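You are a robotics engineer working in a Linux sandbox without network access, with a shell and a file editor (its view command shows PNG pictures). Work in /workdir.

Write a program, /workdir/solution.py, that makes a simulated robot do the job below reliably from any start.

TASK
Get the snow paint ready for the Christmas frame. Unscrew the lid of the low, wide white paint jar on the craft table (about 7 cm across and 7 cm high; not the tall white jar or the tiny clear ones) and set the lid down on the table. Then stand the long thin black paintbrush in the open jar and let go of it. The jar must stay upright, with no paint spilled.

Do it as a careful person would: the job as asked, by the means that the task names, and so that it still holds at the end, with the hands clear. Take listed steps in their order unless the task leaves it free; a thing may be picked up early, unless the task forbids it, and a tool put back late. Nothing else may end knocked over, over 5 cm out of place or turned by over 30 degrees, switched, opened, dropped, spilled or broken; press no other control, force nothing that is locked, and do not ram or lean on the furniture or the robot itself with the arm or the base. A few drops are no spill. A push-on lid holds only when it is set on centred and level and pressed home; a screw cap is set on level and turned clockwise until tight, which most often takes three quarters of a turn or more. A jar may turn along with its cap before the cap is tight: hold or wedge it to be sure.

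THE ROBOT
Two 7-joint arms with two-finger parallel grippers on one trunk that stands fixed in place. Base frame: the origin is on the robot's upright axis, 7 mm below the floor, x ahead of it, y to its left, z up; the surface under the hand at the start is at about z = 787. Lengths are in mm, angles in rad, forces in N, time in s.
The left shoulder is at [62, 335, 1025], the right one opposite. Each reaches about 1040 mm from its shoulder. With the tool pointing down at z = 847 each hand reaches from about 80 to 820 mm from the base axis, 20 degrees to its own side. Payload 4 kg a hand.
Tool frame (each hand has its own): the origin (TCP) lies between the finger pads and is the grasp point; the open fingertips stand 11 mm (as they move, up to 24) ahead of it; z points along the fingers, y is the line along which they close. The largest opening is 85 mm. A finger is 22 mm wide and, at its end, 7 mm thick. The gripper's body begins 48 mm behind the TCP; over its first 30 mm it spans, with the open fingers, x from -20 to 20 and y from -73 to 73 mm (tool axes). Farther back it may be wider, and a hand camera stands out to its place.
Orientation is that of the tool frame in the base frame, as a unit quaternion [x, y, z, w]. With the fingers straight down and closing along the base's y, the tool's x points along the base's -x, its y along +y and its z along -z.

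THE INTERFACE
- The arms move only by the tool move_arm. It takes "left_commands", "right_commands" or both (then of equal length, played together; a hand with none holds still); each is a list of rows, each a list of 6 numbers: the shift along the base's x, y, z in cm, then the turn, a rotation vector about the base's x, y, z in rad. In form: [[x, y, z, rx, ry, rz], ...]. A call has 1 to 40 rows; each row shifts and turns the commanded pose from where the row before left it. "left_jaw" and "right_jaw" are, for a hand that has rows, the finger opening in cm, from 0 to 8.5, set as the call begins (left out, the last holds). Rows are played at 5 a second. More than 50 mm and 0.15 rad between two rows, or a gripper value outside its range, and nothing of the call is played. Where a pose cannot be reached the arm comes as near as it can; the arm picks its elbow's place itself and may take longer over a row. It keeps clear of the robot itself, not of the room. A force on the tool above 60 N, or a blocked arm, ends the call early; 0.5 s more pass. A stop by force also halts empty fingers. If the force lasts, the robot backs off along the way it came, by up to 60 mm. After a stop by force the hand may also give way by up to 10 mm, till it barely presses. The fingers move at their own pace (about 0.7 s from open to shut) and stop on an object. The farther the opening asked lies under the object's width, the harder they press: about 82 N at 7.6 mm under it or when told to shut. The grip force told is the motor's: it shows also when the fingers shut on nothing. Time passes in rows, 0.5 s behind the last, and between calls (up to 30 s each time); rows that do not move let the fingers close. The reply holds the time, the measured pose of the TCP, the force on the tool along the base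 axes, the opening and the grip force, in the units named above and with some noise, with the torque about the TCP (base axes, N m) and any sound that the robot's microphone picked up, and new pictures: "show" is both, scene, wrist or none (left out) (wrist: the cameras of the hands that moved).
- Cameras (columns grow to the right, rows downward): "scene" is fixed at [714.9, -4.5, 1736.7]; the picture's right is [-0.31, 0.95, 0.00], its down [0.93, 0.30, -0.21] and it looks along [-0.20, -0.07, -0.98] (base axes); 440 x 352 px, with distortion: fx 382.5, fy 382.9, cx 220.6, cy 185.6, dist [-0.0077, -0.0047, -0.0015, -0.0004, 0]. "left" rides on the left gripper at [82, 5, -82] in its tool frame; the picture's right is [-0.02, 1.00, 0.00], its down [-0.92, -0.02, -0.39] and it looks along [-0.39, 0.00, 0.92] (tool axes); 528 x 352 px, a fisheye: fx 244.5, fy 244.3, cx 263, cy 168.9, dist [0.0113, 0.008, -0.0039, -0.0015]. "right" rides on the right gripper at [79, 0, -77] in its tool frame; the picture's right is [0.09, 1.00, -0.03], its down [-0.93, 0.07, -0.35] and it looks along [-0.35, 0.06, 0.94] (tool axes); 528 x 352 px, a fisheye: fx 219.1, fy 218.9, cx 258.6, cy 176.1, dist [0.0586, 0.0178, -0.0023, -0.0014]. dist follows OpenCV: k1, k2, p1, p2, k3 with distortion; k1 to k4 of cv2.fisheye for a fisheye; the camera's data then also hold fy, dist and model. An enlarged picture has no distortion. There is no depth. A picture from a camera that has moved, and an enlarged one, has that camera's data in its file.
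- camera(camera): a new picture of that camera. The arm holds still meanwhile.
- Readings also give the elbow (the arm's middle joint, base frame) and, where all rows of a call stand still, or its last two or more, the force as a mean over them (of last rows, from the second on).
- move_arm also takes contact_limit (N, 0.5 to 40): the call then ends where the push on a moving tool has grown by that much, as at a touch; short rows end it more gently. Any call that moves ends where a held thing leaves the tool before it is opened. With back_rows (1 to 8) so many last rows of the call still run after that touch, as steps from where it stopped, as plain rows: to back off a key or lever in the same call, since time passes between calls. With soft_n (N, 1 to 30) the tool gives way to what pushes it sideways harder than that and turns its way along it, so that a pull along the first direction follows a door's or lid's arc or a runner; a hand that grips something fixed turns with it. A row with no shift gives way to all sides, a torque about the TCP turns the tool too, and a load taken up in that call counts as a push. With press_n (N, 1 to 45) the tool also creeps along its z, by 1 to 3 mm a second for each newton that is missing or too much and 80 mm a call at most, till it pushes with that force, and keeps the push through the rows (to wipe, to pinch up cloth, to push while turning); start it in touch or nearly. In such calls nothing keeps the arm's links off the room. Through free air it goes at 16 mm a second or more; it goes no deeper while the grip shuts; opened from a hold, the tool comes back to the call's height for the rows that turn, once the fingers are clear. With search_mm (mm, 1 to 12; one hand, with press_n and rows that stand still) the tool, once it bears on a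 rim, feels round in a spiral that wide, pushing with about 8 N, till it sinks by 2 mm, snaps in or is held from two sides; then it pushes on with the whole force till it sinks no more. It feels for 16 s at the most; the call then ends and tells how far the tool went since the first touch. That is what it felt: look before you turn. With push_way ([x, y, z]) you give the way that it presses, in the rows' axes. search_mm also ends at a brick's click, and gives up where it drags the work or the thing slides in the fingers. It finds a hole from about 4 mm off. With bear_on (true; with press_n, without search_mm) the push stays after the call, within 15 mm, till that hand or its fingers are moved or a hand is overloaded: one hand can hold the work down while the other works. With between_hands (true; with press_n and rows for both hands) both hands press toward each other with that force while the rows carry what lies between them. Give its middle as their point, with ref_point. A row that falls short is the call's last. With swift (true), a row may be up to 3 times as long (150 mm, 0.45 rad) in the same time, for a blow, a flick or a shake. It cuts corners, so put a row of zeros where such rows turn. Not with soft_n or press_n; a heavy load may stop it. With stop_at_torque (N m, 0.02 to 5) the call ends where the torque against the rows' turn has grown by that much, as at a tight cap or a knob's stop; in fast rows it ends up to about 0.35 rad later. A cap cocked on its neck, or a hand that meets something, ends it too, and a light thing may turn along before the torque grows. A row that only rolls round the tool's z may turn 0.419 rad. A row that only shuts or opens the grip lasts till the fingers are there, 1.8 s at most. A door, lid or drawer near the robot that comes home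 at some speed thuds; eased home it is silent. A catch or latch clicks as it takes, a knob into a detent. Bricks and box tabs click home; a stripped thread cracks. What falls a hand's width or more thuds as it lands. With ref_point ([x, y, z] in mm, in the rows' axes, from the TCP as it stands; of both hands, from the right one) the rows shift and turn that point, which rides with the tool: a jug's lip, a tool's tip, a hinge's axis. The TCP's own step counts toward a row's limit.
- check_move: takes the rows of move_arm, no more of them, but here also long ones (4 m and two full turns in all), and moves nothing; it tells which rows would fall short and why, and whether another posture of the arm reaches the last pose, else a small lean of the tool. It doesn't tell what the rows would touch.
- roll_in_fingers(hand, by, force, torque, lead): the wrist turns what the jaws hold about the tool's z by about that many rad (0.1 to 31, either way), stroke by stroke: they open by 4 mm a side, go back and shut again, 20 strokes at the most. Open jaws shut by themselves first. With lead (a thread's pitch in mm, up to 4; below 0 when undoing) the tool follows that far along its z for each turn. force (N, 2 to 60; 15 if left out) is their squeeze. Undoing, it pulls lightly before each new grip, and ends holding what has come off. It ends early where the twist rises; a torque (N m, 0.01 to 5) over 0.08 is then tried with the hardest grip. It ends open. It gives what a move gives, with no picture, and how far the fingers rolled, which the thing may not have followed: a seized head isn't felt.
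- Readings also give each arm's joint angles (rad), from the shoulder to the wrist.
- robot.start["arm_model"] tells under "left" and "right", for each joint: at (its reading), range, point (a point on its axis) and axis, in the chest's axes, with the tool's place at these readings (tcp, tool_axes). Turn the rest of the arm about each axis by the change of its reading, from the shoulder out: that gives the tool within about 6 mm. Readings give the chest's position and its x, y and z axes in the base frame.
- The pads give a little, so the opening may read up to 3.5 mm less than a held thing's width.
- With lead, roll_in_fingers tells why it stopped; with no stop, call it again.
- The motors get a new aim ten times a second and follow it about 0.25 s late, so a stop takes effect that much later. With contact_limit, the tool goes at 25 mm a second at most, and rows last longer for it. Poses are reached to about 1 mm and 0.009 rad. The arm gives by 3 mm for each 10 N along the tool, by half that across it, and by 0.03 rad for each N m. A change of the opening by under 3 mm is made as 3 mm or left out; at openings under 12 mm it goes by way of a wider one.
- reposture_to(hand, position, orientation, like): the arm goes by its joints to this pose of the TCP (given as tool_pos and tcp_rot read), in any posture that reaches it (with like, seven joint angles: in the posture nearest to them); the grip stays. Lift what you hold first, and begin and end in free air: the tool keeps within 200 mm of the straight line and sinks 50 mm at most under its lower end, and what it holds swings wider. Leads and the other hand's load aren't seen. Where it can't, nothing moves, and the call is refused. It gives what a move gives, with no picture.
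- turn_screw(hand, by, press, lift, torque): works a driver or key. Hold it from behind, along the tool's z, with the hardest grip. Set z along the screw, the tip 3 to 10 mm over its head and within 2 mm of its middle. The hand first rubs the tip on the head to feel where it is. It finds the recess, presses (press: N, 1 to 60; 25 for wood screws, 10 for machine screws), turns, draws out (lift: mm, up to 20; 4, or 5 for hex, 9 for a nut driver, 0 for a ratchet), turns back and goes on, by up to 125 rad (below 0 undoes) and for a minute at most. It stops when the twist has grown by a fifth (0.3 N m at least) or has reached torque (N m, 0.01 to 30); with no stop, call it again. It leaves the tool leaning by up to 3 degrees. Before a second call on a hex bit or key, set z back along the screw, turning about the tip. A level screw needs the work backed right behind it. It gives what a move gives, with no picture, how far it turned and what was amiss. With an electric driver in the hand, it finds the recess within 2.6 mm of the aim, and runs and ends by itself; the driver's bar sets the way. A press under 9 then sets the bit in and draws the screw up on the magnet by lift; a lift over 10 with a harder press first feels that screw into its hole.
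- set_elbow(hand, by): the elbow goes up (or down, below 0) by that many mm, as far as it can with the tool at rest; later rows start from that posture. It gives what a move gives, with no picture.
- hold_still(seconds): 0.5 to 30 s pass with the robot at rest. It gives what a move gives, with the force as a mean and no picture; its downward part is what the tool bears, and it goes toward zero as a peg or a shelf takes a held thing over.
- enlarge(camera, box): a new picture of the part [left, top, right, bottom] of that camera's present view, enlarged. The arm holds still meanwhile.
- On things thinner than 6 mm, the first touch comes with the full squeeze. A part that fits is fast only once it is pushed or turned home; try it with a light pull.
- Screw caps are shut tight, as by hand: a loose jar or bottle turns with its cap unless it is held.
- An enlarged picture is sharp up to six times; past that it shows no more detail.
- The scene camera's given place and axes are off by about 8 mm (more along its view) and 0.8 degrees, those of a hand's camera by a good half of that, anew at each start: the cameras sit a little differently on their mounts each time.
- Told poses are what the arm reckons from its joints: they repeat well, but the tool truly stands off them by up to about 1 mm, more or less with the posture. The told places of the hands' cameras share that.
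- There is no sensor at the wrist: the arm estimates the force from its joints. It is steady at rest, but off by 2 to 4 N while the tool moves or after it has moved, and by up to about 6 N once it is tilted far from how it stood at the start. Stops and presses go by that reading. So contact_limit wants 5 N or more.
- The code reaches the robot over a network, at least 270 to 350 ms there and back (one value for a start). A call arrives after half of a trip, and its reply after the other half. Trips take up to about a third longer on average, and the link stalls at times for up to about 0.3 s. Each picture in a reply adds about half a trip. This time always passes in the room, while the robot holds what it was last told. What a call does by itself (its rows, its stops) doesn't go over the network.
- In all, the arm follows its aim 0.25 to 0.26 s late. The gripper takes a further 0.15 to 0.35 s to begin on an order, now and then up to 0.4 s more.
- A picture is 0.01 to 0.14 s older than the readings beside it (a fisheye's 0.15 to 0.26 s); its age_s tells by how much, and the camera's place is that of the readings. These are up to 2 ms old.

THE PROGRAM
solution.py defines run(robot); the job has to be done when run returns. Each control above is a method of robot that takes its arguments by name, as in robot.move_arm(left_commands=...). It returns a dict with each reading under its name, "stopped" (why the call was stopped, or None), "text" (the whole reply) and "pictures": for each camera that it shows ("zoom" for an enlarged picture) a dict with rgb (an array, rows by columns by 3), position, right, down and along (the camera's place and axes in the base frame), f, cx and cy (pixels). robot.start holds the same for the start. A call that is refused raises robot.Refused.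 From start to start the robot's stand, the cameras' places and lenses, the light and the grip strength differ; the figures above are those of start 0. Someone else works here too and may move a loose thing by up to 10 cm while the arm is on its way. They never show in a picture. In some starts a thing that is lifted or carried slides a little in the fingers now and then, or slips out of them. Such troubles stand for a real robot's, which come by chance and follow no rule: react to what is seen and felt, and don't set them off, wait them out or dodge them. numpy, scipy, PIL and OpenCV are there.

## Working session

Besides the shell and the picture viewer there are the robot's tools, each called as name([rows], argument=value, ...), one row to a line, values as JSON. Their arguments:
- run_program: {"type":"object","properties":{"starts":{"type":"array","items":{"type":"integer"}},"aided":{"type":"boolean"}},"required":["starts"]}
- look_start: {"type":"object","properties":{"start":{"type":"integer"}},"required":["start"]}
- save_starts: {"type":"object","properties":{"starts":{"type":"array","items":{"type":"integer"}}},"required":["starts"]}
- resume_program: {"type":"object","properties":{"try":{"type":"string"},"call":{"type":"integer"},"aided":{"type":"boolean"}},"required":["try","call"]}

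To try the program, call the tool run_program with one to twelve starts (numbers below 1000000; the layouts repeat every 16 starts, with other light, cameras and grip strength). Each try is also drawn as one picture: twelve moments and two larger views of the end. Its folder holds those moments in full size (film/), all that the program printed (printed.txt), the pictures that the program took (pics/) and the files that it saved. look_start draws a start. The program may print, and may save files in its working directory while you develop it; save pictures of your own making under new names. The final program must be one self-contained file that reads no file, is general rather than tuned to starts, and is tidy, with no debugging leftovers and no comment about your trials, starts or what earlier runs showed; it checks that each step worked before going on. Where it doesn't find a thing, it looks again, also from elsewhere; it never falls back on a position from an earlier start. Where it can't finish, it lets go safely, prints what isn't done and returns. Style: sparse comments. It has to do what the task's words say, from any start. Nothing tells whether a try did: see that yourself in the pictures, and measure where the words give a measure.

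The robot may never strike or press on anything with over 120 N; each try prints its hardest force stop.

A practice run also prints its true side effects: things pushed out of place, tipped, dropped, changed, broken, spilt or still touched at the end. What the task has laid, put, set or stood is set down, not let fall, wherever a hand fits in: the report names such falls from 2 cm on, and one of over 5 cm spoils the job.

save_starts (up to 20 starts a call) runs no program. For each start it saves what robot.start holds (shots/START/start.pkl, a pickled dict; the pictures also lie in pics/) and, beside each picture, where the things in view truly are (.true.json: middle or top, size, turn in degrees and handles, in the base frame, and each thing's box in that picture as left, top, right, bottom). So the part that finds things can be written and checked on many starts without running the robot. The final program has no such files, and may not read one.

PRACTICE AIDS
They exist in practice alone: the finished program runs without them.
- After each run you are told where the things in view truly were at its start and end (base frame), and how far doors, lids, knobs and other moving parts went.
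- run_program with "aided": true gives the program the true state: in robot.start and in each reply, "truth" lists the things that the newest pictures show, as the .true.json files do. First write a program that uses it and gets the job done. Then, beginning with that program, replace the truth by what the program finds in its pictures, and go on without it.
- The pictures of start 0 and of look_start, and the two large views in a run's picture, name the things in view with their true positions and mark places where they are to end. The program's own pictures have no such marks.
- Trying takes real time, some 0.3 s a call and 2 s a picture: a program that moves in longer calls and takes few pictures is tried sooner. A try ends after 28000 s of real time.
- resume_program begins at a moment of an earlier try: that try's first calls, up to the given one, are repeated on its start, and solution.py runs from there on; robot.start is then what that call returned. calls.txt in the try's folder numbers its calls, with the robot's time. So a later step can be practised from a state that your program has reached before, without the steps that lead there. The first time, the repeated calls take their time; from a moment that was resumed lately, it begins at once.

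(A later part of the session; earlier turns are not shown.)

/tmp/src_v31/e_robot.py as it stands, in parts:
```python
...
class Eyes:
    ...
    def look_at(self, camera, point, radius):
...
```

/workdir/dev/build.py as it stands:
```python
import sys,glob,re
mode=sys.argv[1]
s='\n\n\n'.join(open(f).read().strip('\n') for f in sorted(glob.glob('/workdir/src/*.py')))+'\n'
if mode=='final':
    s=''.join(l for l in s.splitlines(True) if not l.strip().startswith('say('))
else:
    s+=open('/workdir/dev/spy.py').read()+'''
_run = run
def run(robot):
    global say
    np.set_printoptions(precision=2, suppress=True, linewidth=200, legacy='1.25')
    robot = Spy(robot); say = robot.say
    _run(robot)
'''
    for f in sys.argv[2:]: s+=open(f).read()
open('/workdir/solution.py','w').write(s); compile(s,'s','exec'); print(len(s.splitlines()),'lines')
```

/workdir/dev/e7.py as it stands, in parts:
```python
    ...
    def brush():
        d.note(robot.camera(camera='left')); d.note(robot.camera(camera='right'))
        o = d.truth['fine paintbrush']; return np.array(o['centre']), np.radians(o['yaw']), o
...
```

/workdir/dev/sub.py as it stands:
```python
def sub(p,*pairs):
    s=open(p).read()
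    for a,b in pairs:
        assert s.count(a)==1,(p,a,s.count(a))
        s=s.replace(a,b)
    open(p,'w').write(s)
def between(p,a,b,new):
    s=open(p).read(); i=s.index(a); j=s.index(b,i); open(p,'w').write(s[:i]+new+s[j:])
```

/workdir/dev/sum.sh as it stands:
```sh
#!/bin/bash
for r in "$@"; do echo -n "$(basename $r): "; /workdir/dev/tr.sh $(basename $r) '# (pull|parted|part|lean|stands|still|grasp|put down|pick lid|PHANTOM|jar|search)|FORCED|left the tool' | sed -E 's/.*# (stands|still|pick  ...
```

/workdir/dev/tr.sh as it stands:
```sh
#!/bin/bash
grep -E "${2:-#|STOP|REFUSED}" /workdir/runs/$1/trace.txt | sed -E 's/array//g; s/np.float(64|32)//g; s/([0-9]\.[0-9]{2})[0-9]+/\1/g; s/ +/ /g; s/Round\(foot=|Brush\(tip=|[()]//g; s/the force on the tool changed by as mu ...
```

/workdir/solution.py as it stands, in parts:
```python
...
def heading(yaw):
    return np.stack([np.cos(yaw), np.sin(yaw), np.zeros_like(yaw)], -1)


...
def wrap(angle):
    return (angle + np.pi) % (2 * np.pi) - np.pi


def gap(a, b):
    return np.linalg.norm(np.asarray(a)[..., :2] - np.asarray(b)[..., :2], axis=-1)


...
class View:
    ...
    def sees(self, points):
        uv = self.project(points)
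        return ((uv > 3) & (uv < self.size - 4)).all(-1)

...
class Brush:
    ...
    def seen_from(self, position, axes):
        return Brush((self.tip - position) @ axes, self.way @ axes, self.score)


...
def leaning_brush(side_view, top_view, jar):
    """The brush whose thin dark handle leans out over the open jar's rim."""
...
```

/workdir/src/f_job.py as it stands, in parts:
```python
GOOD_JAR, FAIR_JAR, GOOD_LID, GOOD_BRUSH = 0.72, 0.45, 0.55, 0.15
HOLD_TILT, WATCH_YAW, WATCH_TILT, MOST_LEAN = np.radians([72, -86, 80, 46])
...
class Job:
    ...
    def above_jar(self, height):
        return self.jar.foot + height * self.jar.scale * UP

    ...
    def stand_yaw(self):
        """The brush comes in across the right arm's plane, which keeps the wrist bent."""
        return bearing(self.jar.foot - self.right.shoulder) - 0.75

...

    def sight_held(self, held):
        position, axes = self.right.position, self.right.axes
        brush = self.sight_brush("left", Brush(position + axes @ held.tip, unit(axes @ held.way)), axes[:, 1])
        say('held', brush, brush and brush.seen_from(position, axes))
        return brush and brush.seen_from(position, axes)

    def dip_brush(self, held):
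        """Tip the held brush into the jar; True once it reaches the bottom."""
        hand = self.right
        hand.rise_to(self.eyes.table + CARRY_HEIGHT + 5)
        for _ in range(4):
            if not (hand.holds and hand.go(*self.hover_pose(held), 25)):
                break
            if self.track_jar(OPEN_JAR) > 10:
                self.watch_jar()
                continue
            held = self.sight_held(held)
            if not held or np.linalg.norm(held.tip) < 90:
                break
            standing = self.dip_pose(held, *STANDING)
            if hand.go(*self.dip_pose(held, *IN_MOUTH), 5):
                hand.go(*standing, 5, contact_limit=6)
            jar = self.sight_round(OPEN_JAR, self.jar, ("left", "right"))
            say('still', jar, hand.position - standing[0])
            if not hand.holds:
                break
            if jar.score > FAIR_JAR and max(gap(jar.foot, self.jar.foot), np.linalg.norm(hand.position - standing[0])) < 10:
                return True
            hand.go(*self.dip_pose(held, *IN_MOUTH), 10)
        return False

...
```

run_program(starts=[45,46,47,48,49,50,51,52,53,54,55,56])

```text
start 45: the program ran to its end; ended at 185 s after 100 calls; force stops 0; side effects: none; picture: runs/037_start45/film.png
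truly, at the start (base frame, mm): snow paint jar middle [562.0, -90.0, 814.0], turned -87.0 degrees; fine paintbrush middle [764.0, 95.0, 789.0], turned 21.0 degrees; snow paint jar lid middle [562.0, -90.0, 844.0], turned -87.0 degrees; soft dusting brush middle [605.0, -251.0, 791.0], turned -104.0 degrees; flat paintbrush middle [686.0, -209.0, 791.0], turned -81.0 degrees
truly, at the end (base frame, mm): snow paint jar middle [561.0, -91.0, 814.0], turned -88.0 degrees; fine paintbrush middle [529.0, -83.0, 858.0], turned -17.0 degrees; fox card middle [673.0, 379.0, 787.0], turned -90.0 degrees; clear wrapper middle [701.0, 118.0, 791.0], its own corners [[667.0, 123.0, 786.0], [674.0, 99.0, 786.0], [734.0, 120.0, 786.0], [730.0, 135.0, 787.0]], 72% lying open; snow paint jar lid middle [454.0, -144.0, 794.0], turned -46.0 degrees; soft dusting brush middle [605.0, -251.0, 791.0], turned -104.0 degrees; Christmas frame middle [826.0, 265.0, 800.0], turned -88.0 degrees; paste spatula middle [787.0, 37.0, 793.0], turned -148.0 degrees; flat paintbrush middle [686.0, -209.0, 791.0], turned -81.0 degrees; sponge middle [729.0, -373.0, 802.0]
Done: the lid lies on the table and the brush stands in the jar.

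start 46: the program ran to its end; ended at 181 s after 101 calls; force stops 0; side effects: none; picture: runs/037_start46/film.png
truly, at the start (base frame, mm): snow paint jar middle [621.0, -170.0, 804.0], turned -88.0 degrees; fine paintbrush middle [803.0, 22.0, 779.0], turned 19.0 degrees; snow paint jar lid middle [621.0, -170.0, 834.0], turned -88.0 degrees; soft dusting brush middle [623.0, -372.0, 781.0], turned -88.0 degrees
truly, at the end (base frame, mm): snow paint jar middle [621.0, -170.0, 804.0], turned -86.0 degrees; fine paintbrush middle [592.0, -156.0, 847.0], turned -27.0 degrees; clear wrapper middle [741.0, 47.0, 781.0], its own corners [[707.0, 53.0, 776.0], [713.0, 29.0, 776.0], [774.0, 48.0, 776.0], [770.0, 63.0, 776.0]], 72% lying open; snow paint jar lid middle [506.0, -204.0, 784.0], turned -43.0 degrees; fox card middle [736.0, 402.0, 776.0], turned 102.0 degrees; frosted paper sprig middle [779.0, 374.0, 776.0], turned 42.0 degrees; paper deer cutout middle [801.0, 354.0, 777.0], turned 20.0 degrees; Christmas frame middle [871.0, 189.0, 790.0], turned -90.0 degrees; soft dusting brush middle [623.0, -372.0, 781.0], turned -88.0 degrees; paper hat cutout middle [756.0, 453.0, 777.0], turned 98.0 degrees; paper leaf middle [830.0, 397.0, 777.0], turned -39.0 degrees; paste spatula middle [824.0, -37.0, 783.0], turned -150.0 degrees; paper baubles cutout middle [805.0, 429.0, 777.0], turned -134.0 degrees; paper leaf sprig middle [863.0, 361.0, 776.0], turned -72.0 degrees; plywood sledge shape middle [792.0, 465.0, 778.0], turned 66.0 degrees; snow flake jar lid middle [882.0, 372.0, 782.0], turned -152.0 degrees
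Done: the lid lies on the table and the brush stands in the jar.

start 47: the program ran to its end; ended at 180 s after 100 calls; force stops 0; side effects: none; picture: runs/037_start47/film.png
truly, at the start (base frame, mm): snow paint jar middle [598.0, -105.0, 814.0], turned -111.0 degrees; fine paintbrush middle [778.0, 113.0, 789.0], turned 21.0 degrees; snow paint jar lid middle [598.0, -105.0, 844.0], turned -111.0 degrees; soft dusting brush middle [589.0, -228.0, 791.0], turned -127.0 degrees; flat paintbrush middle [676.0, -234.0, 790.0], turned -84.0 degrees
truly, at the end (base frame, mm): snow paint jar middle [598.0, -105.0, 814.0], turned -111.0 degrees; fine paintbrush middle [566.0, -94.0, 858.0], turned -19.0 degrees; clear wrapper middle [716.0, 136.0, 791.0], its own corners [[682.0, 142.0, 786.0], [688.0, 117.0, 786.0], [748.0, 138.0, 786.0], [745.0, 153.0, 786.0]], 72% lying open; Christmas frame middle [841.0, 283.0, 800.0], turned -88.0 degrees; snow paint jar lid middle [492.0, -154.0, 793.0], turned -69.0 degrees; paper deer cutout middle [766.0, 446.0, 786.0], turned 21.0 degrees; frosted paper sprig middle [743.0, 465.0, 786.0], turned 44.0 degrees; soft dusting brush middle [589.0, -228.0, 791.0], turned -127.0 degrees; fox card middle [729.0, 485.0, 786.0], turned 127.0 degrees; paste spatula middle [802.0, 56.0, 793.0], turned -149.0 degrees; paper leaf middle [797.0, 462.0, 786.0], turned -131.0 degrees; paper hat cutout middle [718.0, 543.0, 786.0], turned 100.0 degrees; paper leaf middle [793.0, 489.0, 786.0], turned -37.0 degrees; paper leaf sprig middle [827.0, 454.0, 786.0], turned -70.0 degrees; paper baubles cutout middle [768.0, 521.0, 787.0], turned -132.0 degrees; flat paintbrush middle [676.0, -234.0, 790.0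], turned -84.0 degrees
Done: the lid lies on the table and the brush stands in the jar.

start 48: the program ran to its end; ended at 189 s after 100 calls; force stops 0; side effects: none; picture: runs/037_start48/film.png
truly, at the start (base frame, mm): snow paint jar middle [584.0, -137.0, 816.0], turned -105.0 degrees; fine paintbrush middle [786.0, 32.0, 791.0], turned 17.0 degrees; snow paint jar lid middle [584.0, -137.0, 846.0], turned -105.0 degrees; clear wrapper middle [725.0, 60.0, 793.0], its own corners [[691.0, 67.0, 788.0], [696.0, 42.0, 788.0], [757.0, 59.0, 788.0], [755.0, 74.0, 788.0]], 72% lying open; soft dusting brush middle [599.0, -309.0, 793.0], turned -94.0 degrees; paste spatula middle [805.0, -27.0, 795.0], turned -152.0 degrees
truly, at the end (base frame, mm): snow paint jar middle [583.0, -138.0, 816.0], turned -106.0 degrees; fine paintbrush middle [553.0, -126.0, 859.0], turned -23.0 degrees; fox card middle [697.0, 350.0, 788.0], turned -83.0 degrees; clear wrapper middle [725.0, 60.0, 793.0], its own corners [[691.0, 67.0, 788.0], [696.0, 42.0, 788.0], [757.0, 59.0, 788.0], [755.0, 74.0, 788.0]], 72% lying open; snow paint jar lid middle [475.0, -181.0, 795.0], turned -65.0 degrees; frosted paper sprig middle [774.0, 385.0, 788.0], turned 40.0 degrees; soft dusting brush middle [599.0, -309.0, 793.0], turned -94.0 degrees; paper deer cutout middle [795.0, 365.0, 788.0], turned 18.0 degrees; Christmas frame middle [859.0, 198.0, 802.0], turned -92.0 degrees; paper hat cutout middle [753.0, 465.0, 788.0], turned 96.0 degrees; paper leaf middle [827.0, 380.0, 788.0], turned -135.0 degrees; flat paintbrush middle [672.0, -322.0, 792.0], turned -87.0 degrees; paper leaf middle [825.0, 406.0, 788.0], turned -41.0 degrees; paper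 baubles cutout middle [802.0, 440.0, 789.0], turned -136.0 degrees; paper leaf sprig middle [856.0, 369.0, 788.0], turned -74.0 degrees; paper leaf middle [829.0, 421.0, 788.0], turned -89.0 degrees
Done: the lid lies on the table and the brush stands in the jar.

start 49: the program ran to its end; ended at 187 s after 100 calls; force stops 0; side effects: none; picture: runs/037_start49/film.png
truly, at the start (base frame, mm): snow paint jar middle [565.0, -51.0, 799.0], turned -100.0 degrees; fine paintbrush middle [749.0, 135.0, 774.0], turned 25.0 degrees; snow paint jar lid middle [565.0, -51.0, 829.0], turned -100.0 degrees; soft dusting brush middle [587.0, -210.0, 776.0], turned -79.0 degrees; clear wrapper middle [685.0, 154.0, 776.0], its own corners [[651.0, 157.0, 771.0], [660.0, 133.0, 771.0], [718.0, 158.0, 771.0], [713.0, 173.0, 771.0]], 72% lying open; flat paintbrush middle [650.0, -226.0, 775.0], turned -88.0 degrees
truly, at the end (base frame, mm): snow paint jar middle [565.0, -50.0, 799.0], turned -100.0 degrees; fine paintbrush middle [533.0, -44.0, 842.0], turned -13.0 degrees; fox card middle [599.0, 470.0, 771.0], turned -4.0 degrees; clear wrapper middle [685.0, 154.0, 776.0], its own corners [[651.0, 157.0, 771.0], [660.0, 133.0, 771.0], [718.0, 158.0, 771.0], [713.0, 173.0, 771.0]], 72% lying open; frosted paper sprig middle [690.0, 484.0, 771.0], turned 48.0 degrees; paper deer cutout middle [714.0, 466.0, 771.0], turned 26.0 degrees; Christmas frame middle [800.0, 309.0, 785.0], turned -84.0 degrees; soft dusting brush middle [587.0, -210.0, 776.0], turned -79.0 degrees; snow paint jar lid middle [463.0, -109.0, 778.0], turned -56.0 degrees; flat paintbrush middle [650.0, -226.0, 775.0], turned -88.0 degrees; paste spatula middle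 [777.0, 80.0, 778.0], turned -144.0 degrees; sponge middle [778.0, -340.0, 787.0]; small sorting dish middle [709.0, -59.0, 784.0], turned -39.0 degrees; black star charm middle [950.0, 345.0, 773.0], turned 100.0 degrees; snow flake jar middle [962.0, 271.0, 790.0], turned -88.0 degrees; holly leaf middle [922.0, 126.0, 773.0], turned -88.0 degrees
Done: the lid lies on the table and the brush stands in the jar.

start 50: the program ran to its end; ended at 187 s after 100 calls; force stops 0; side effects: none; picture: runs/037_start50/film.png
truly, at the start (base frame, mm): snow paint jar middle [545.0, -193.0, 803.0], turned -97.0 degrees; fine paintbrush middle [755.0, -8.0, 778.0], turned 17.0 degrees; snow paint jar lid middle [545.0, -193.0, 833.0], turned -97.0 degrees; clear wrapper middle [693.0, 19.0, 780.0], its own corners [[660.0, 27.0, 775.0], [665.0, 2.0, 775.0], [726.0, 19.0, 775.0], [723.0, 34.0, 775.0]], 72% lying open; soft dusting brush middle [543.0, -357.0, 780.0], turned -73.0 degrees
truly, at the end (base frame, mm): snow paint jar middle [545.0, -193.0, 803.0], turned -97.0 degrees; fine paintbrush middle [513.0, -180.0, 847.0], turned -24.0 degrees; fox card middle [681.0, 330.0, 775.0], turned 117.0 degrees; snow paint jar lid middle [435.0, -232.0, 783.0], turned -52.0 degrees; clear wrapper middle [693.0, 19.0, 780.0], its own corners [[660.0, 27.0, 775.0], [665.0, 2.0, 775.0], [726.0, 19.0, 775.0], [723.0, 34.0, 775.0]], 72% lying open; soft dusting brush middle [543.0, -357.0, 780.0], turned -73.0 degrees; frosted paper sprig middle [742.0, 345.0, 775.0], turned 40.0 degrees; paper deer cutout middle [763.0, 325.0, 776.0], turned 18.0 degrees; flat paintbrush middle [630.0, -348.0, 779.0], turned -88.0 degrees; Christmas frame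 middle [828.0, 157.0, 789.0], turned -92.0 degrees; paper hat cutout middle [721.0, 425.0, 776.0], turned 96.0 degrees; paste spatula middle [774.0, -67.0, 782.0], turned -152.0 degrees; paper leaf middle [794.0, 366.0, 775.0], turned -41.0 degrees; paper baubles cutout middle [770.0, 399.0, 776.0], turned -136.0 degrees; paper leaf sprig middle [825.0, 329.0, 775.0], turned -74.0 degrees; plywood sledge shape middle [758.0, 436.0, 777.0], turned 64.0 degrees
Done: the lid lies on the table and the brush stands in the jar.

start 51: the program ran to its end; ended at 185 s after 100 calls; force stops 0; side effects: none; picture: runs/037_start51/film.png
truly, at the start (base frame, mm): snow paint jar middle [601.0, -104.0, 813.0], turned -113.0 degrees; fine paintbrush middle [795.0, 68.0, 788.0], turned 17.0 degrees; snow paint jar lid middle [601.0, -104.0, 843.0], turned -113.0 degrees; soft dusting brush middle [592.0, -293.0, 790.0], turned -49.0 degrees; clear wrapper middle [734.0, 95.0, 790.0], its own corners [[700.0, 102.0, 785.0], [706.0, 78.0, 785.0], [767.0, 95.0, 785.0], [764.0, 110.0, 785.0]], 72% lying open; flat paintbrush middle [680.0, -264.0, 789.0], turned -81.0 degrees
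truly, at the end (base frame, mm): snow paint jar middle [601.0, -103.0, 813.0], turned -112.0 degrees; fine paintbrush middle [570.0, -94.0, 856.0], turned -19.0 degrees; fox card middle [699.0, 423.0, 785.0], turned -41.0 degrees; clear wrapper middle [734.0, 95.0, 790.0], its own corners [[700.0, 102.0, 785.0], [706.0, 78.0, 785.0], [767.0, 95.0, 785.0], [764.0, 110.0, 785.0]], 72% lying open; frosted paper sprig middle [782.0, 421.0, 785.0], turned 40.0 degrees; paper deer cutout middle [803.0, 401.0, 786.0], turned 18.0 degrees; snow paint jar lid middle [494.0, -153.0, 793.0], turned -69.0 degrees; soft dusting brush middle [592.0, -293.0, 790.0], turned -49.0 degrees; Christmas frame middle [868.0, 234.0, 799.0], turned -92.0 degrees; paper hat cutout middle [761.0, 501.0, 786.0], turned 96.0 degrees; paper baubles cutout middle [810.0, 475.0, 786.0], turned -136.0 degrees; paper leaf sprig middle [865.0, 405.0, 785.0], turned -74.0 degrees; flat paintbrush middle [680.0, -264.0, 789.0], turned -81.0 degrees; plywood sledge shape middle [798.0, 512.0, 787.0], turned 64.0 degrees; paste spatula middle [815.0, 9.0, 792.0], turned -152.0 degrees; paper poinsettia middle [801.0, 514.0, 785.0], turned 57.0 degrees
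Done: the lid lies on the table and the brush stands in the jar.

start 52: the program ran to its end; ended at 182 s after 100 calls; force stops 0; side effects: none; picture: runs/037_start52/film.png
truly, at the start (base frame, mm): snow paint jar middle [613.0, -130.0, 817.0], turned -94.0 degrees; fine paintbrush middle [803.0, 41.0, 792.0], turned 22.0 degrees; snow paint jar lid middle [613.0, -130.0, 847.0], turned -94.0 degrees; clear wrapper middle [740.0, 63.0, 794.0], its own corners [[706.0, 68.0, 789.0], [713.0, 43.0, 789.0], [773.0, 66.0, 789.0], [769.0, 80.0, 789.0]], 72% lying open; soft dusting brush middle [622.0, -334.0, 794.0], turned -51.0 degrees
truly, at the end (base frame, mm): snow paint jar middle [613.0, -130.0, 817.0], turned -94.0 degrees; fine paintbrush middle [582.0, -120.0, 860.0], turned -23.0 degrees; fox card middle [718.0, 353.0, 789.0], turned -100.0 degrees; clear wrapper middle [740.0, 63.0, 794.0], its own corners [[706.0, 68.0, 789.0], [713.0, 43.0, 789.0], [773.0, 66.0, 789.0], [769.0, 80.0, 789.0]], 72% lying open; frosted paper sprig middle [761.0, 392.0, 789.0], turned 45.0 degrees; paper deer cutout middle [784.0, 373.0, 790.0], turned 23.0 degrees; snow paint jar lid middle [502.0, -172.0, 797.0], turned -53.0 degrees; Christmas frame middle [862.0, 212.0, 803.0], turned -87.0 degrees; soft dusting brush middle [622.0, -334.0, 794.0], turned -51.0 degrees; flat paintbrush middle [667.0, -277.0, 793.0], turned -54.0 degrees; paste spatula middle [828.0, -16.0, 796.0], turned -147.0 degrees; sponge middle [813.0, -395.0, 805.0]; small sorting dish middle [810.0, -199.0, 802.0], turned -98.0 degrees
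Done: the lid lies on the table and the brush stands in the jar.

start 53: the program ran to its end; ended at 219 s after 128 calls; force stops 0; side effects: none; picture: runs/037_start53/film.png
truly, at the start (base frame, mm): snow paint jar middle [577.0, -66.0, 806.0], turned -89.0 degrees; fine paintbrush middle [774.0, 149.0, 781.0], turned 24.0 degrees; snow paint jar lid middle [577.0, -66.0, 836.0], turned -89.0 degrees; soft dusting brush middle [616.0, -233.0, 783.0], turned -75.0 degrees; flat paintbrush middle [683.0, -212.0, 782.0], turned -88.0 degrees; clear wrapper middle [710.0, 169.0, 783.0], its own corners [[676.0, 172.0, 778.0], [684.0, 148.0, 778.0], [742.0, 172.0, 778.0], [738.0, 187.0, 778.0]], 72% lying open; sponge middle [784.0, -331.0, 794.0]; small sorting dish middle [781.0, -125.0, 790.0], turned -47.0 degrees; paste spatula middle [800.0, 92.0, 785.0], turned -146.0 degrees
truly, at the end (base frame, mm): snow paint jar middle [578.0, -66.0, 806.0], turned -89.0 degrees; fine paintbrush middle [546.0, -59.0, 849.0], turned -13.0 degrees; clear wrapper middle [710.0, 169.0, 783.0], its own corners [[676.0, 172.0, 778.0], [684.0, 148.0, 778.0], [742.0, 172.0, 778.0], [738.0, 187.0, 778.0]], 72% lying open; fox card middle [680.0, 496.0, 778.0], turned 172.0 degrees; frosted paper sprig middle [721.0, 498.0, 778.0], turned 46.0 degrees; paper deer cutout middle [745.0, 480.0, 779.0], turned 24.0 degrees; Christmas frame middle [828.0, 321.0, 792.0], turned -85.0 degrees; snow paint jar lid middle [476.0, -125.0, 786.0], turned -47.0 degrees; soft dusting brush middle [616.0, -233.0, 783.0], turned -75.0 degrees; paper hat cutout middle [692.0, 575.0, 779.0], turned 102.0 degrees; paste spatula middle [800.0, 92.0, 785.0],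 turned -146.0 degrees; paper baubles cutout middle [743.0, 555.0, 779.0], turned -130.0 degrees; paper leaf sprig middle [805.0, 492.0, 778.0], turned -67.0 degrees; plywood sledge shape middle [727.0, 590.0, 780.0], turned 71.0 degrees; snow flake jar lid middle [824.0, 505.0, 784.0], turned -147.0 degrees; flat paintbrush middle [683.0, -212.0, 782.0], turned -88.0 degrees
Done: the lid lies on the table and the brush stands in the jar.

start 54: the program ran to its end; ended at 186 s after 101 calls; force stops 0; side effects: none; picture: runs/037_start54/film.png
truly, at the start (base frame, mm): snow paint jar middle [582.0, -87.0, 808.0], turned -102.0 degrees; fine paintbrush middle [750.0, 157.0, 783.0], turned 29.0 degrees; snow paint jar lid middle [582.0, -87.0, 838.0], turned -102.0 degrees; clear wrapper middle [685.0, 172.0, 785.0], its own corners [[651.0, 172.0, 780.0], [661.0, 149.0, 780.0], [717.0, 178.0, 780.0], [711.0, 192.0, 780.0]], 72% lying open; paste spatula middle [781.0, 104.0, 787.0], turned -141.0 degrees; flat paintbrush middle [694.0, -165.0, 784.0], turned -71.0 degrees
truly, at the end (base frame, mm): snow paint jar middle [581.0, -89.0, 808.0], turned -104.0 degrees; fine paintbrush middle [550.0, -79.0, 851.0], turned -19.0 degrees; clear wrapper middle [685.0, 172.0, 785.0], its own corners [[651.0, 172.0, 780.0], [661.0, 149.0, 780.0], [717.0, 178.0, 780.0], [711.0, 192.0, 780.0]], 72% lying open; Christmas frame middle [789.0, 334.0, 794.0], turned -80.0 degrees; paper deer cutout middle [692.0, 485.0, 781.0], turned 29.0 degrees; frosted paper sprig middle [667.0, 501.0, 780.0], turned 51.0 degrees; fox card middle [612.0, 528.0, 780.0], turned -79.0 degrees; snow paint jar lid middle [481.0, -145.0, 788.0], turned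 -59.0 degrees; paste spatula middle [781.0, 104.0, 787.0], turned -141.0 degrees; paper leaf middle [721.0, 506.0, 780.0], turned -123.0 degrees; paper leaf middle [714.0, 532.0, 780.0], turned -29.0 degrees; paper leaf sprig middle [752.0, 502.0, 780.0], turned -62.0 degrees; paper hat cutout middle [631.0, 575.0, 781.0], turned 107.0 degrees; paper baubles cutout middle [684.0, 560.0, 781.0], turned -125.0 degrees; snow flake jar lid middle [769.0, 516.0, 786.0], turned -142.0 degrees; soft dusting brush middle [678.0, -261.0, 785.0], turned -71.0 degrees
Done: the lid lies on the table and the brush stands in the jar.

start 55: the program ran to its end; ended at 179 s after 100 calls; force stops 0; side effects: none; picture: runs/037_start55/film.png
truly, at the start (base frame, mm): snow paint jar middle [574.0, -53.0, 815.0], turned -81.0 degrees; fine paintbrush middle [762.0, 177.0, 790.0], turned 25.0 degrees; snow paint jar lid middle [574.0, -53.0, 845.0], turned -81.0 degrees; soft dusting brush middle [644.0, -252.0, 792.0], turned -89.0 degrees; flat paintbrush middle [675.0, -146.0, 792.0], turned -74.0 degrees; clear wrapper middle [698.0, 196.0, 792.0], its own corners [[664.0, 199.0, 787.0], [672.0, 175.0, 787.0], [730.0, 200.0, 787.0], [726.0, 215.0, 788.0]], 72% lying open
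truly, at the end (base frame, mm): snow paint jar middle [572.0, -53.0, 815.0], turned -82.0 degrees; fine paintbrush middle [540.0, -46.0, 859.0], turned -14.0 degrees; clear wrapper middle [698.0, 196.0, 792.0], its own corners [[664.0, 199.0, 787.0], [672.0, 175.0, 787.0], [730.0, 200.0, 787.0], [726.0, 215.0, 788.0]], 72% lying open; paper deer cutout middle [725.0, 508.0, 788.0], turned 26.0 degrees; fox card middle [673.0, 548.0, 788.0], turned -35.0 degrees; Christmas frame middle [812.0, 351.0, 801.0], turned -84.0 degrees; frosted paper sprig middle [702.0, 525.0, 787.0], turned 48.0 degrees; snow paint jar lid middle [472.0, -112.0, 795.0], turned -39.0 degrees; paste spatula middle [790.0, 121.0, 794.0], turned -144.0 degrees; soft dusting brush middle [644.0, -252.0, 792.0], turned -89.0 degrees; paper hat cutout middle [670.0, 601.0, 788.0], turned 104.0 degrees; paper leaf middle [750.0, 553.0, 788.0], turned -33.0 degrees; paper leaf sprig middle [786.0, 521.0, 787.0], turned -66.0 degrees; paper baubles cutout middle [722.0, 583.0, 788.0], turned -128.0 degrees; snow flake jar lid middle [804.0, 534.0, 794.0], turned -146.0 degrees; plywood sledge shape middle [705.0, 617.0, 790.0], turned 72.0 degrees
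Done: the lid lies on the table and the brush stands in the jar.

start 56: the program ran to its end; ended at 186 s after 103 calls; force stops 0; side effects: none; picture: runs/037_start56/film.png
truly, at the start (base frame, mm): snow paint jar middle [640.0, -113.0, 814.0], turned -80.0 degrees; fine paintbrush middle [824.0, 65.0, 788.0], turned 22.0 degrees; snow paint jar lid middle [640.0, -113.0, 843.0], turned -80.0 degrees; soft dusting brush middle [650.0, -295.0, 791.0], turned -101.0 degrees; flat paintbrush middle [742.0, -248.0, 790.0], turned -75.0 degrees; clear wrapper middle [761.0, 87.0, 790.0], its own corners [[727.0, 92.0, 785.0], [734.0, 67.0, 785.0], [794.0, 90.0, 785.0], [790.0, 104.0, 786.0]], 72% lying open
truly, at the end (base frame, mm): snow paint jar middle [640.0, -114.0, 814.0], turned -79.0 degrees; fine paintbrush middle [609.0, -103.0, 857.0], turned -22.0 degrees; fox card middle [728.0, 418.0, 786.0], turned -56.0 degrees; clear wrapper middle [761.0, 87.0, 790.0], its own corners [[727.0, 92.0, 785.0], [734.0, 67.0, 785.0], [794.0, 90.0, 785.0], [790.0, 104.0, 786.0]], 72% lying open; Christmas frame middle [884.0, 236.0, 800.0], turned -87.0 degrees; snow paint jar lid middle [531.0, -157.0, 793.0], turned -39.0 degrees; soft dusting brush middle [650.0, -295.0, 791.0], turned -101.0 degrees; paste spatula middle [849.0, 8.0, 792.0], turned -147.0 degrees; flat paintbrush middle [742.0, -248.0, 790.0], turned -75.0 degrees; small sorting dish middle [803.0, -110.0, 798.0], turned -134.0 degrees; snow flake jar middle [1044.0, 189.0, 805.0], turned -91.0 degrees
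Done: the lid lies on the table and the brush stands in the jar.
```

```bash
cd /workdir && dev/sum.sh runs/037_*; dev/tr.sh 037_start53 '#|STOP|REFUSED' | tail -50
```

```text
037_start45: search 0.95;jar 0.97;jar 0.98;jar 0.96;0.29;-0.10;0.19;0.09;7.19;parted 0.47 0.28;put True;F 0.54 0;grasp 94, 0, 42 None;F 0.35 2;F 0.24 1;F 0.12 1;jar 0.79;F 0.33 1;still 0.83;jar 0.86;lean [168.45 42.4 ] 1.01 0.62;stands 0.79;
037_start46: search 0.95;jar 0.98;jar 0.97;jar 0.97;0.20;0.0;1.13e-13;0.0;7.40;parted 0.50 0.32;put True;F 0.57 2;grasp 94, 0, 42 None;F 0.3 1;F 0.23 0;F 0.06 1;jar 0.82;F 0.36 1;still 0.88;jar 0.88;lean [151.26 41.54] 1.18 0.48;stands 0.75;
037_start47: search 0.97;jar 0.97;jar 0.99;jar 0.96;0.29;-0.10;0.0;-0.29;7.5;parted 0.50 0.29;put True;F 0.57 2;grasp 94, 0, 42 None;F 0.37 2;F 0.26 1;F 0.08 2;jar 0.90;F 0.29 3;still 0.89;jar 0.92;lean [158.14 43.26] 1.08 0.57;stands 0.78;
037_start48: search 0.95;jar 0.99;jar 0.97;jar 0.96;0.0;0.0;-0.39;-0.10;7.29;parted 0.48 0.29;put True;F 0.51 2;grasp 94, 0, 42 None;F 0.31 1;F 0.2 1;F 0.11 1;jar 0.84;F 0.23 1;still 0.86;jar 0.87;lean [156.42 41.54] 1.13 0.54;stands 0.78;
037_start49: search 0.92;jar 0.97;jar 0.96;jar 0.94;0.20;0.39;0.20;-0.20;6.19;parted 0.49 0.31;put True;F 0.55 1;grasp 94, 0, 42 None;F 0.36 1;F 0.29 0;F 0.11 1;jar 0.80;F 0.28 2;still 0.79;jar 0.83;lean [166.73 40.68] 1.08 0.72;stands 0.88;
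037_start50: search 0.91;jar 0.96;jar 0.97;jar 0.95;0.29;-0.09;1.13e-13;0.19;7.40;parted 0.48 0.33;put True;F 0.54 3;grasp 94, 0, 42 None;F 0.36 3;F 0.23 0;F 0.07 1;jar 0.79;F 0.36 3;still 0.82;jar 0.85;lean [152.98 44.12] 1.08 0.54;stands 0.76;
037_start51: search 0.98;jar 0.99;jar 0.99;jar 0.97;0.30;0.5;-0.09;0.0;6.5;parted 0.52 0.29;put True;F 0.52 2;grasp 94, 0, 42 None;F 0.38 2;F 0.26 1;F 0.11 1;jar 0.91;F 0.39 3;still 0.90;jar 0.91;lean [165.01 41.54] 1.15 0.69;stands 0.89;
037_start52: search 0.99;jar 0.97;jar 0.98;jar 0.96;0.10;0.19;0.0;-0.10;6.79;parted 0.50 0.30;put True;F 0.55 3;grasp 94, 0, 42 None;F 0.31 2;F 0.24 1;F 0.12 1;jar 0.82;F 0.23 3;still 0.87;jar 0.89;lean [161.57 41.54] 1.06 0.58;stands 0.78;
037_start53: search 0.97;jar 0.99;jar 0.99;jar 0.97;0.20;-0.19;-0.20;0.20;6.89;parted 0.50 0.24;put True;F 0.25 1;grasp 94, 0, 42 None;F 0.3 1;F 0.18 0;F 0.06 3;jar 0.94;F 0.29 2;still 0.86;jar 0.93;lean [170.17 47.56] 1.16 0.52;stands 0.78;jar 0.93;F 0.07 8;still 0.91;jar 0.95;lean [165.01 41.54] 1.17 0.75;stands 0.93;
037_start54: search 0.98;jar 0.99;jar 0.99;jar 0.96;0.0;-0.10;0.19;-0.30;6.69;parted 0.47 0.31;put True;F 0.55 2;grasp 94, 0, 42 None;F 0.3 1;F 0.2 0;F 0.1 2;jar 0.89;F 0.34 1;still 0.93;jar 0.94;lean [161.57 40.68] 0.93 0.54;stands 0.71;
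037_start55: search 0.95;jar 0.97;jar 0.99;jar 0.92;0.0;0.09;-0.09;0.29;6.39;parted 0.46 0.26;put True;F 0.48 1;grasp 94, 0, 42 None;F 0.34 5;F 0.24 0;F 0.14 1;jar 0.88;F 0.22 4;still 0.91;jar 0.93;lean [168.45 41.54] 0.99 0.71;stands 0.84;
037_start56: search 0.98;jar 0.97;jar 0.97;jar 0.97;1.13e-13;3.39;0.10;0.29;6.89;parted 0.37 0.29;put True;F 0.55 2;grasp 94, 0, 42 None;F 0.37 1;F 0.28 1;F 0.14 3;jar 0.77;F 0.28 2;still 0.81;jar 0.85;lean [158.14 41.54] 1.08 0.61;stands 0.81;
 # search [577.8 , -66.58, 779.33], scale=1.01, score=0.97 [577.8 , -66.58, 779.33], scale=1.01, score=0.97
 # table 778.28 852
 # jar [577.07, -65.64, 778.19], scale=0.99, score=0.99
 # jar [577.06, -65.93, 778.6 ], scale=0.99, score=0.99
 # jar [577.05, -66.14, 778.97], scale=0.99, score=0.97
 # pull 0.20
 # pull -0.19
 # pull -0.20
 # pull 0.20
 # pull 6.89
 # parted 0.50 0.24
56 move_arm t=122.0 R [476.0,-125.2,801.3] F[-1.6,0.9,1.6] Mz0.1 o63.6 g43.0 q[0.3,0.7,-0.3,1.8,0.3,0.7,-1.1] STOP stopped in row 10 right hand: touch
 # put down [ 475.49 -125.88 799.28] [ 476. -125.2 801.3] True
 # part 39, 180 0.25 1
 # brush scene [855.17, 184.83, 781.28], way=[0.91, 0.41, 0. ], score=0.09 [855.17, 186.07, 781.28], way=[0.91, 0.41, 0. ], score=0.24
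 # grasp 94, 0, 42 None
 # part 39, 180 0.3 1
 # over brush [854.22, 185.73, 781.28], way=[0.91, 0.41, 0. ], score=0.30
 # part 39, 180 0.18 0
 # over brush [854.01, 186.19, 781.28], way=[0.91, 0.41, 0. ], score=0.17
 # part 39, 180 0.06 3
 # jar [577.76, -65.76, 777.78], scale=0.99, score=0.94
 # part 39, 180 0.29 2
 # held [579.08, -67.23, 848.95], way=[ 0.97, -0.26, 0.02], score=0.28 [58.34, -0. , 85.74], way=[0.75, 0. , 0.66], score=0.28
 # still [577.74, -66.68, 777.68], scale=0.99, score=0.86 [ 0.6 -0.79 0.04]
 # jar [577.74, -66.67, 777.47], scale=0.99, score=0.93
 # lean [170.17 47.56] 1.16 0.52
 # stands [602.91, -71.03, 791.4 ], way=[ 0.73, -0.13, -0.67], score=0.78
 # jar [578.07, -66.12, 777.67], scale=0.99, score=0.93
 # part 39, 180 0.07 8
 # held [585.89, -69.41, 850.94], way=[ 0.96, -0.26, 0.02], score=0.06 [93.3 , 0.53, 87.92], way=[ 0.76, -0. , 0.65], score=0.06
 # still [577.91, -66.82, 777.61], scale=0.99, score=0.91 [ 0.53 -0.56 0.3 ]
 # jar [577.85, -66.62, 777.52], scale=0.99, score=0.95
 # lean [165.01 41.54] 1.17 0.75
 # stands [597.83, -71.97, 786.68], way=[ 0.64, -0.17, -0.75], score=0.93
```

View /workdir/runs/037_start53/film.png

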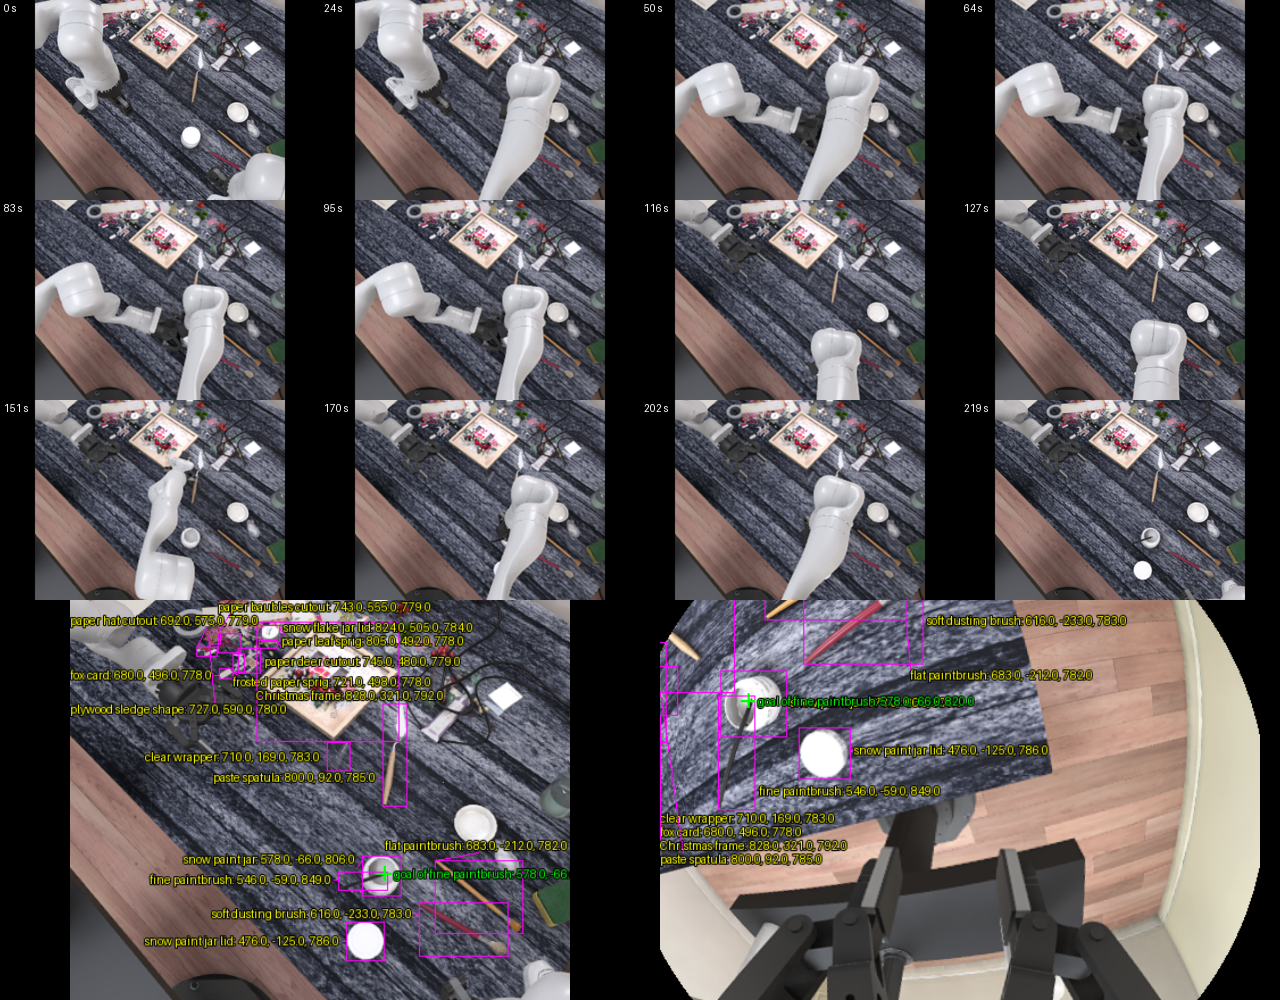

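```bash
cd /workdir && PYTHONPATH=dev python3 - <<'E'
from sub import *
sub('src/f_job.py',("""    def sight_held(self, held):
""","""    def sight_held(self, held):
        \"\"\"The held brush in the tool's frame, corrected for any slide that the left camera sees.\"\"\"
"""),
("        return brush and brush.seen_from(position, axes)","        return brush.seen_from(position, axes) if brush else held"),
("if not held or np.linalg.norm(held.tip) < 90:","if np.linalg.norm(held.tip) < 90:"))
E
python3 dev/build.py final; python3 -m pyflakes solution.py 2>&1 | head; awk 'length>120{print FILENAME": "FNR": "length": "$0}' solution.py; grep -nE 'say|Spy|open\(|truth|print|#' solution.py
python3 - <<'E'
import ast,re,collections
s=open('/workdir/solution.py').read()
t=ast.parse(s)
names=collections.Counter(re.findall(r'[A-Za-z_]\w*',s))
for n in ast.walk(t):
    if isinstance(n,(ast.FunctionDef,ast.ClassDef)) and names[n.name]<2: print('unused def',n.name)
for n in t.body:
    if isinstance(n,ast.Assign):
        for m in ast.walk(n.targets[0]):
            if isinstance(m,ast.Name) and names[m.id]<2: print('unused const',m.id)
for f in ast.walk(t):
    if isinstance(f,ast.FunctionDef):
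        st={m.id for m in ast.walk(f) if isinstance(m,ast.Name) and isinstance(m.ctx,ast.Store)}|{a.arg for a in f.args.args}
        ld={m.id for m in ast.walk(f) if isinstance(m,ast.Name) and isinstance(m.ctx,ast.Load)}
        if st-ld-{'_'}: print(f.name,st-ld-{'_'})
E
```

```text
969 lines
python3.13: No module named pyflakes
solution.py: 478: 121:                 and np.linalg.norm(self.position - position) < 5 and np.abs(wrap(self.attitude - attitude)).max() < 0.06)
solution.py: 742: 123:         taken = [(self.jar.foot - back * heading(yaw), 20) for back in (100, 170) for yaw in (self.stand_yaw(), WATCH_YAW)]
solution.py: 894: 124:             if jar.score > FAIR_JAR and max(gap(jar.foot, self.jar.foot), np.linalg.norm(hand.position - standing[0])) < 10:
solution.py: 902: 122:         brush = leaning_brush(*(self.eyes.look_at(hand, self.above_jar(70), 140) for hand in ("left", "right")), self.jar)
297:    way: np.ndarray  # from the handle toward the tip
542:# The brush in the jar: its tip's mm past the axis and over the foot, then its lean in degrees.
544:# A grasp of the brush: mm from its tip, then the hand's yaw and tilt against it in degrees.
965:        print("Done: the lid lies on the table and the brush stands in the jar.")
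967:        print(f"Not done: {', '.join(name for name, _ in steps)} ({trouble}).")
```

```bash
cd /workdir && PYTHONPATH=dev python3 - <<'E'
from sub import *
sub('src/e_robot.py',("""                and np.linalg.norm(self.position - position) < 5 and np.abs(wrap(self.attitude - attitude)).max() < 0.06)""",
"""                and np.linalg.norm(self.position - position) < 5
                and np.abs(wrap(self.attitude - attitude)).max() < 0.06)"""))
sub('src/f_job.py',
("""        taken = [(self.jar.foot - back * heading(yaw), 20) for back in (100, 170) for yaw in (self.stand_yaw(), WATCH_YAW)]""",
"""        taken = [(self.jar.foot - back * heading(yaw), 20)
                 for back in (100, 170) for yaw in (self.stand_yaw(), WATCH_YAW)]"""),
("""            if jar.score > FAIR_JAR and max(gap(jar.foot, self.jar.foot), np.linalg.norm(hand.position - standing[0])) < 10:
""","""            jar_stayed = jar.score > FAIR_JAR and gap(jar.foot, self.jar.foot) < 10
            if jar_stayed and np.linalg.norm(hand.position - standing[0]) < 10:
"""),
("""        brush = leaning_brush(*(self.eyes.look_at(hand, self.above_jar(70), 140) for hand in ("left", "right")), self.jar)
""","""        side_view, top_view = (self.eyes.look_at(hand, self.above_jar(70), 140) for hand in ("left", "right"))
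        brush = leaning_brush(side_view, top_view, self.jar)
"""))
E
python3 dev/build.py final; awk 'length>120' solution.py; cp -r src /tmp/src_v38; md5sum solution.py
```

```text
973 lines
ed584433dc1b828010c5dc5562296dc1  solution.py
```

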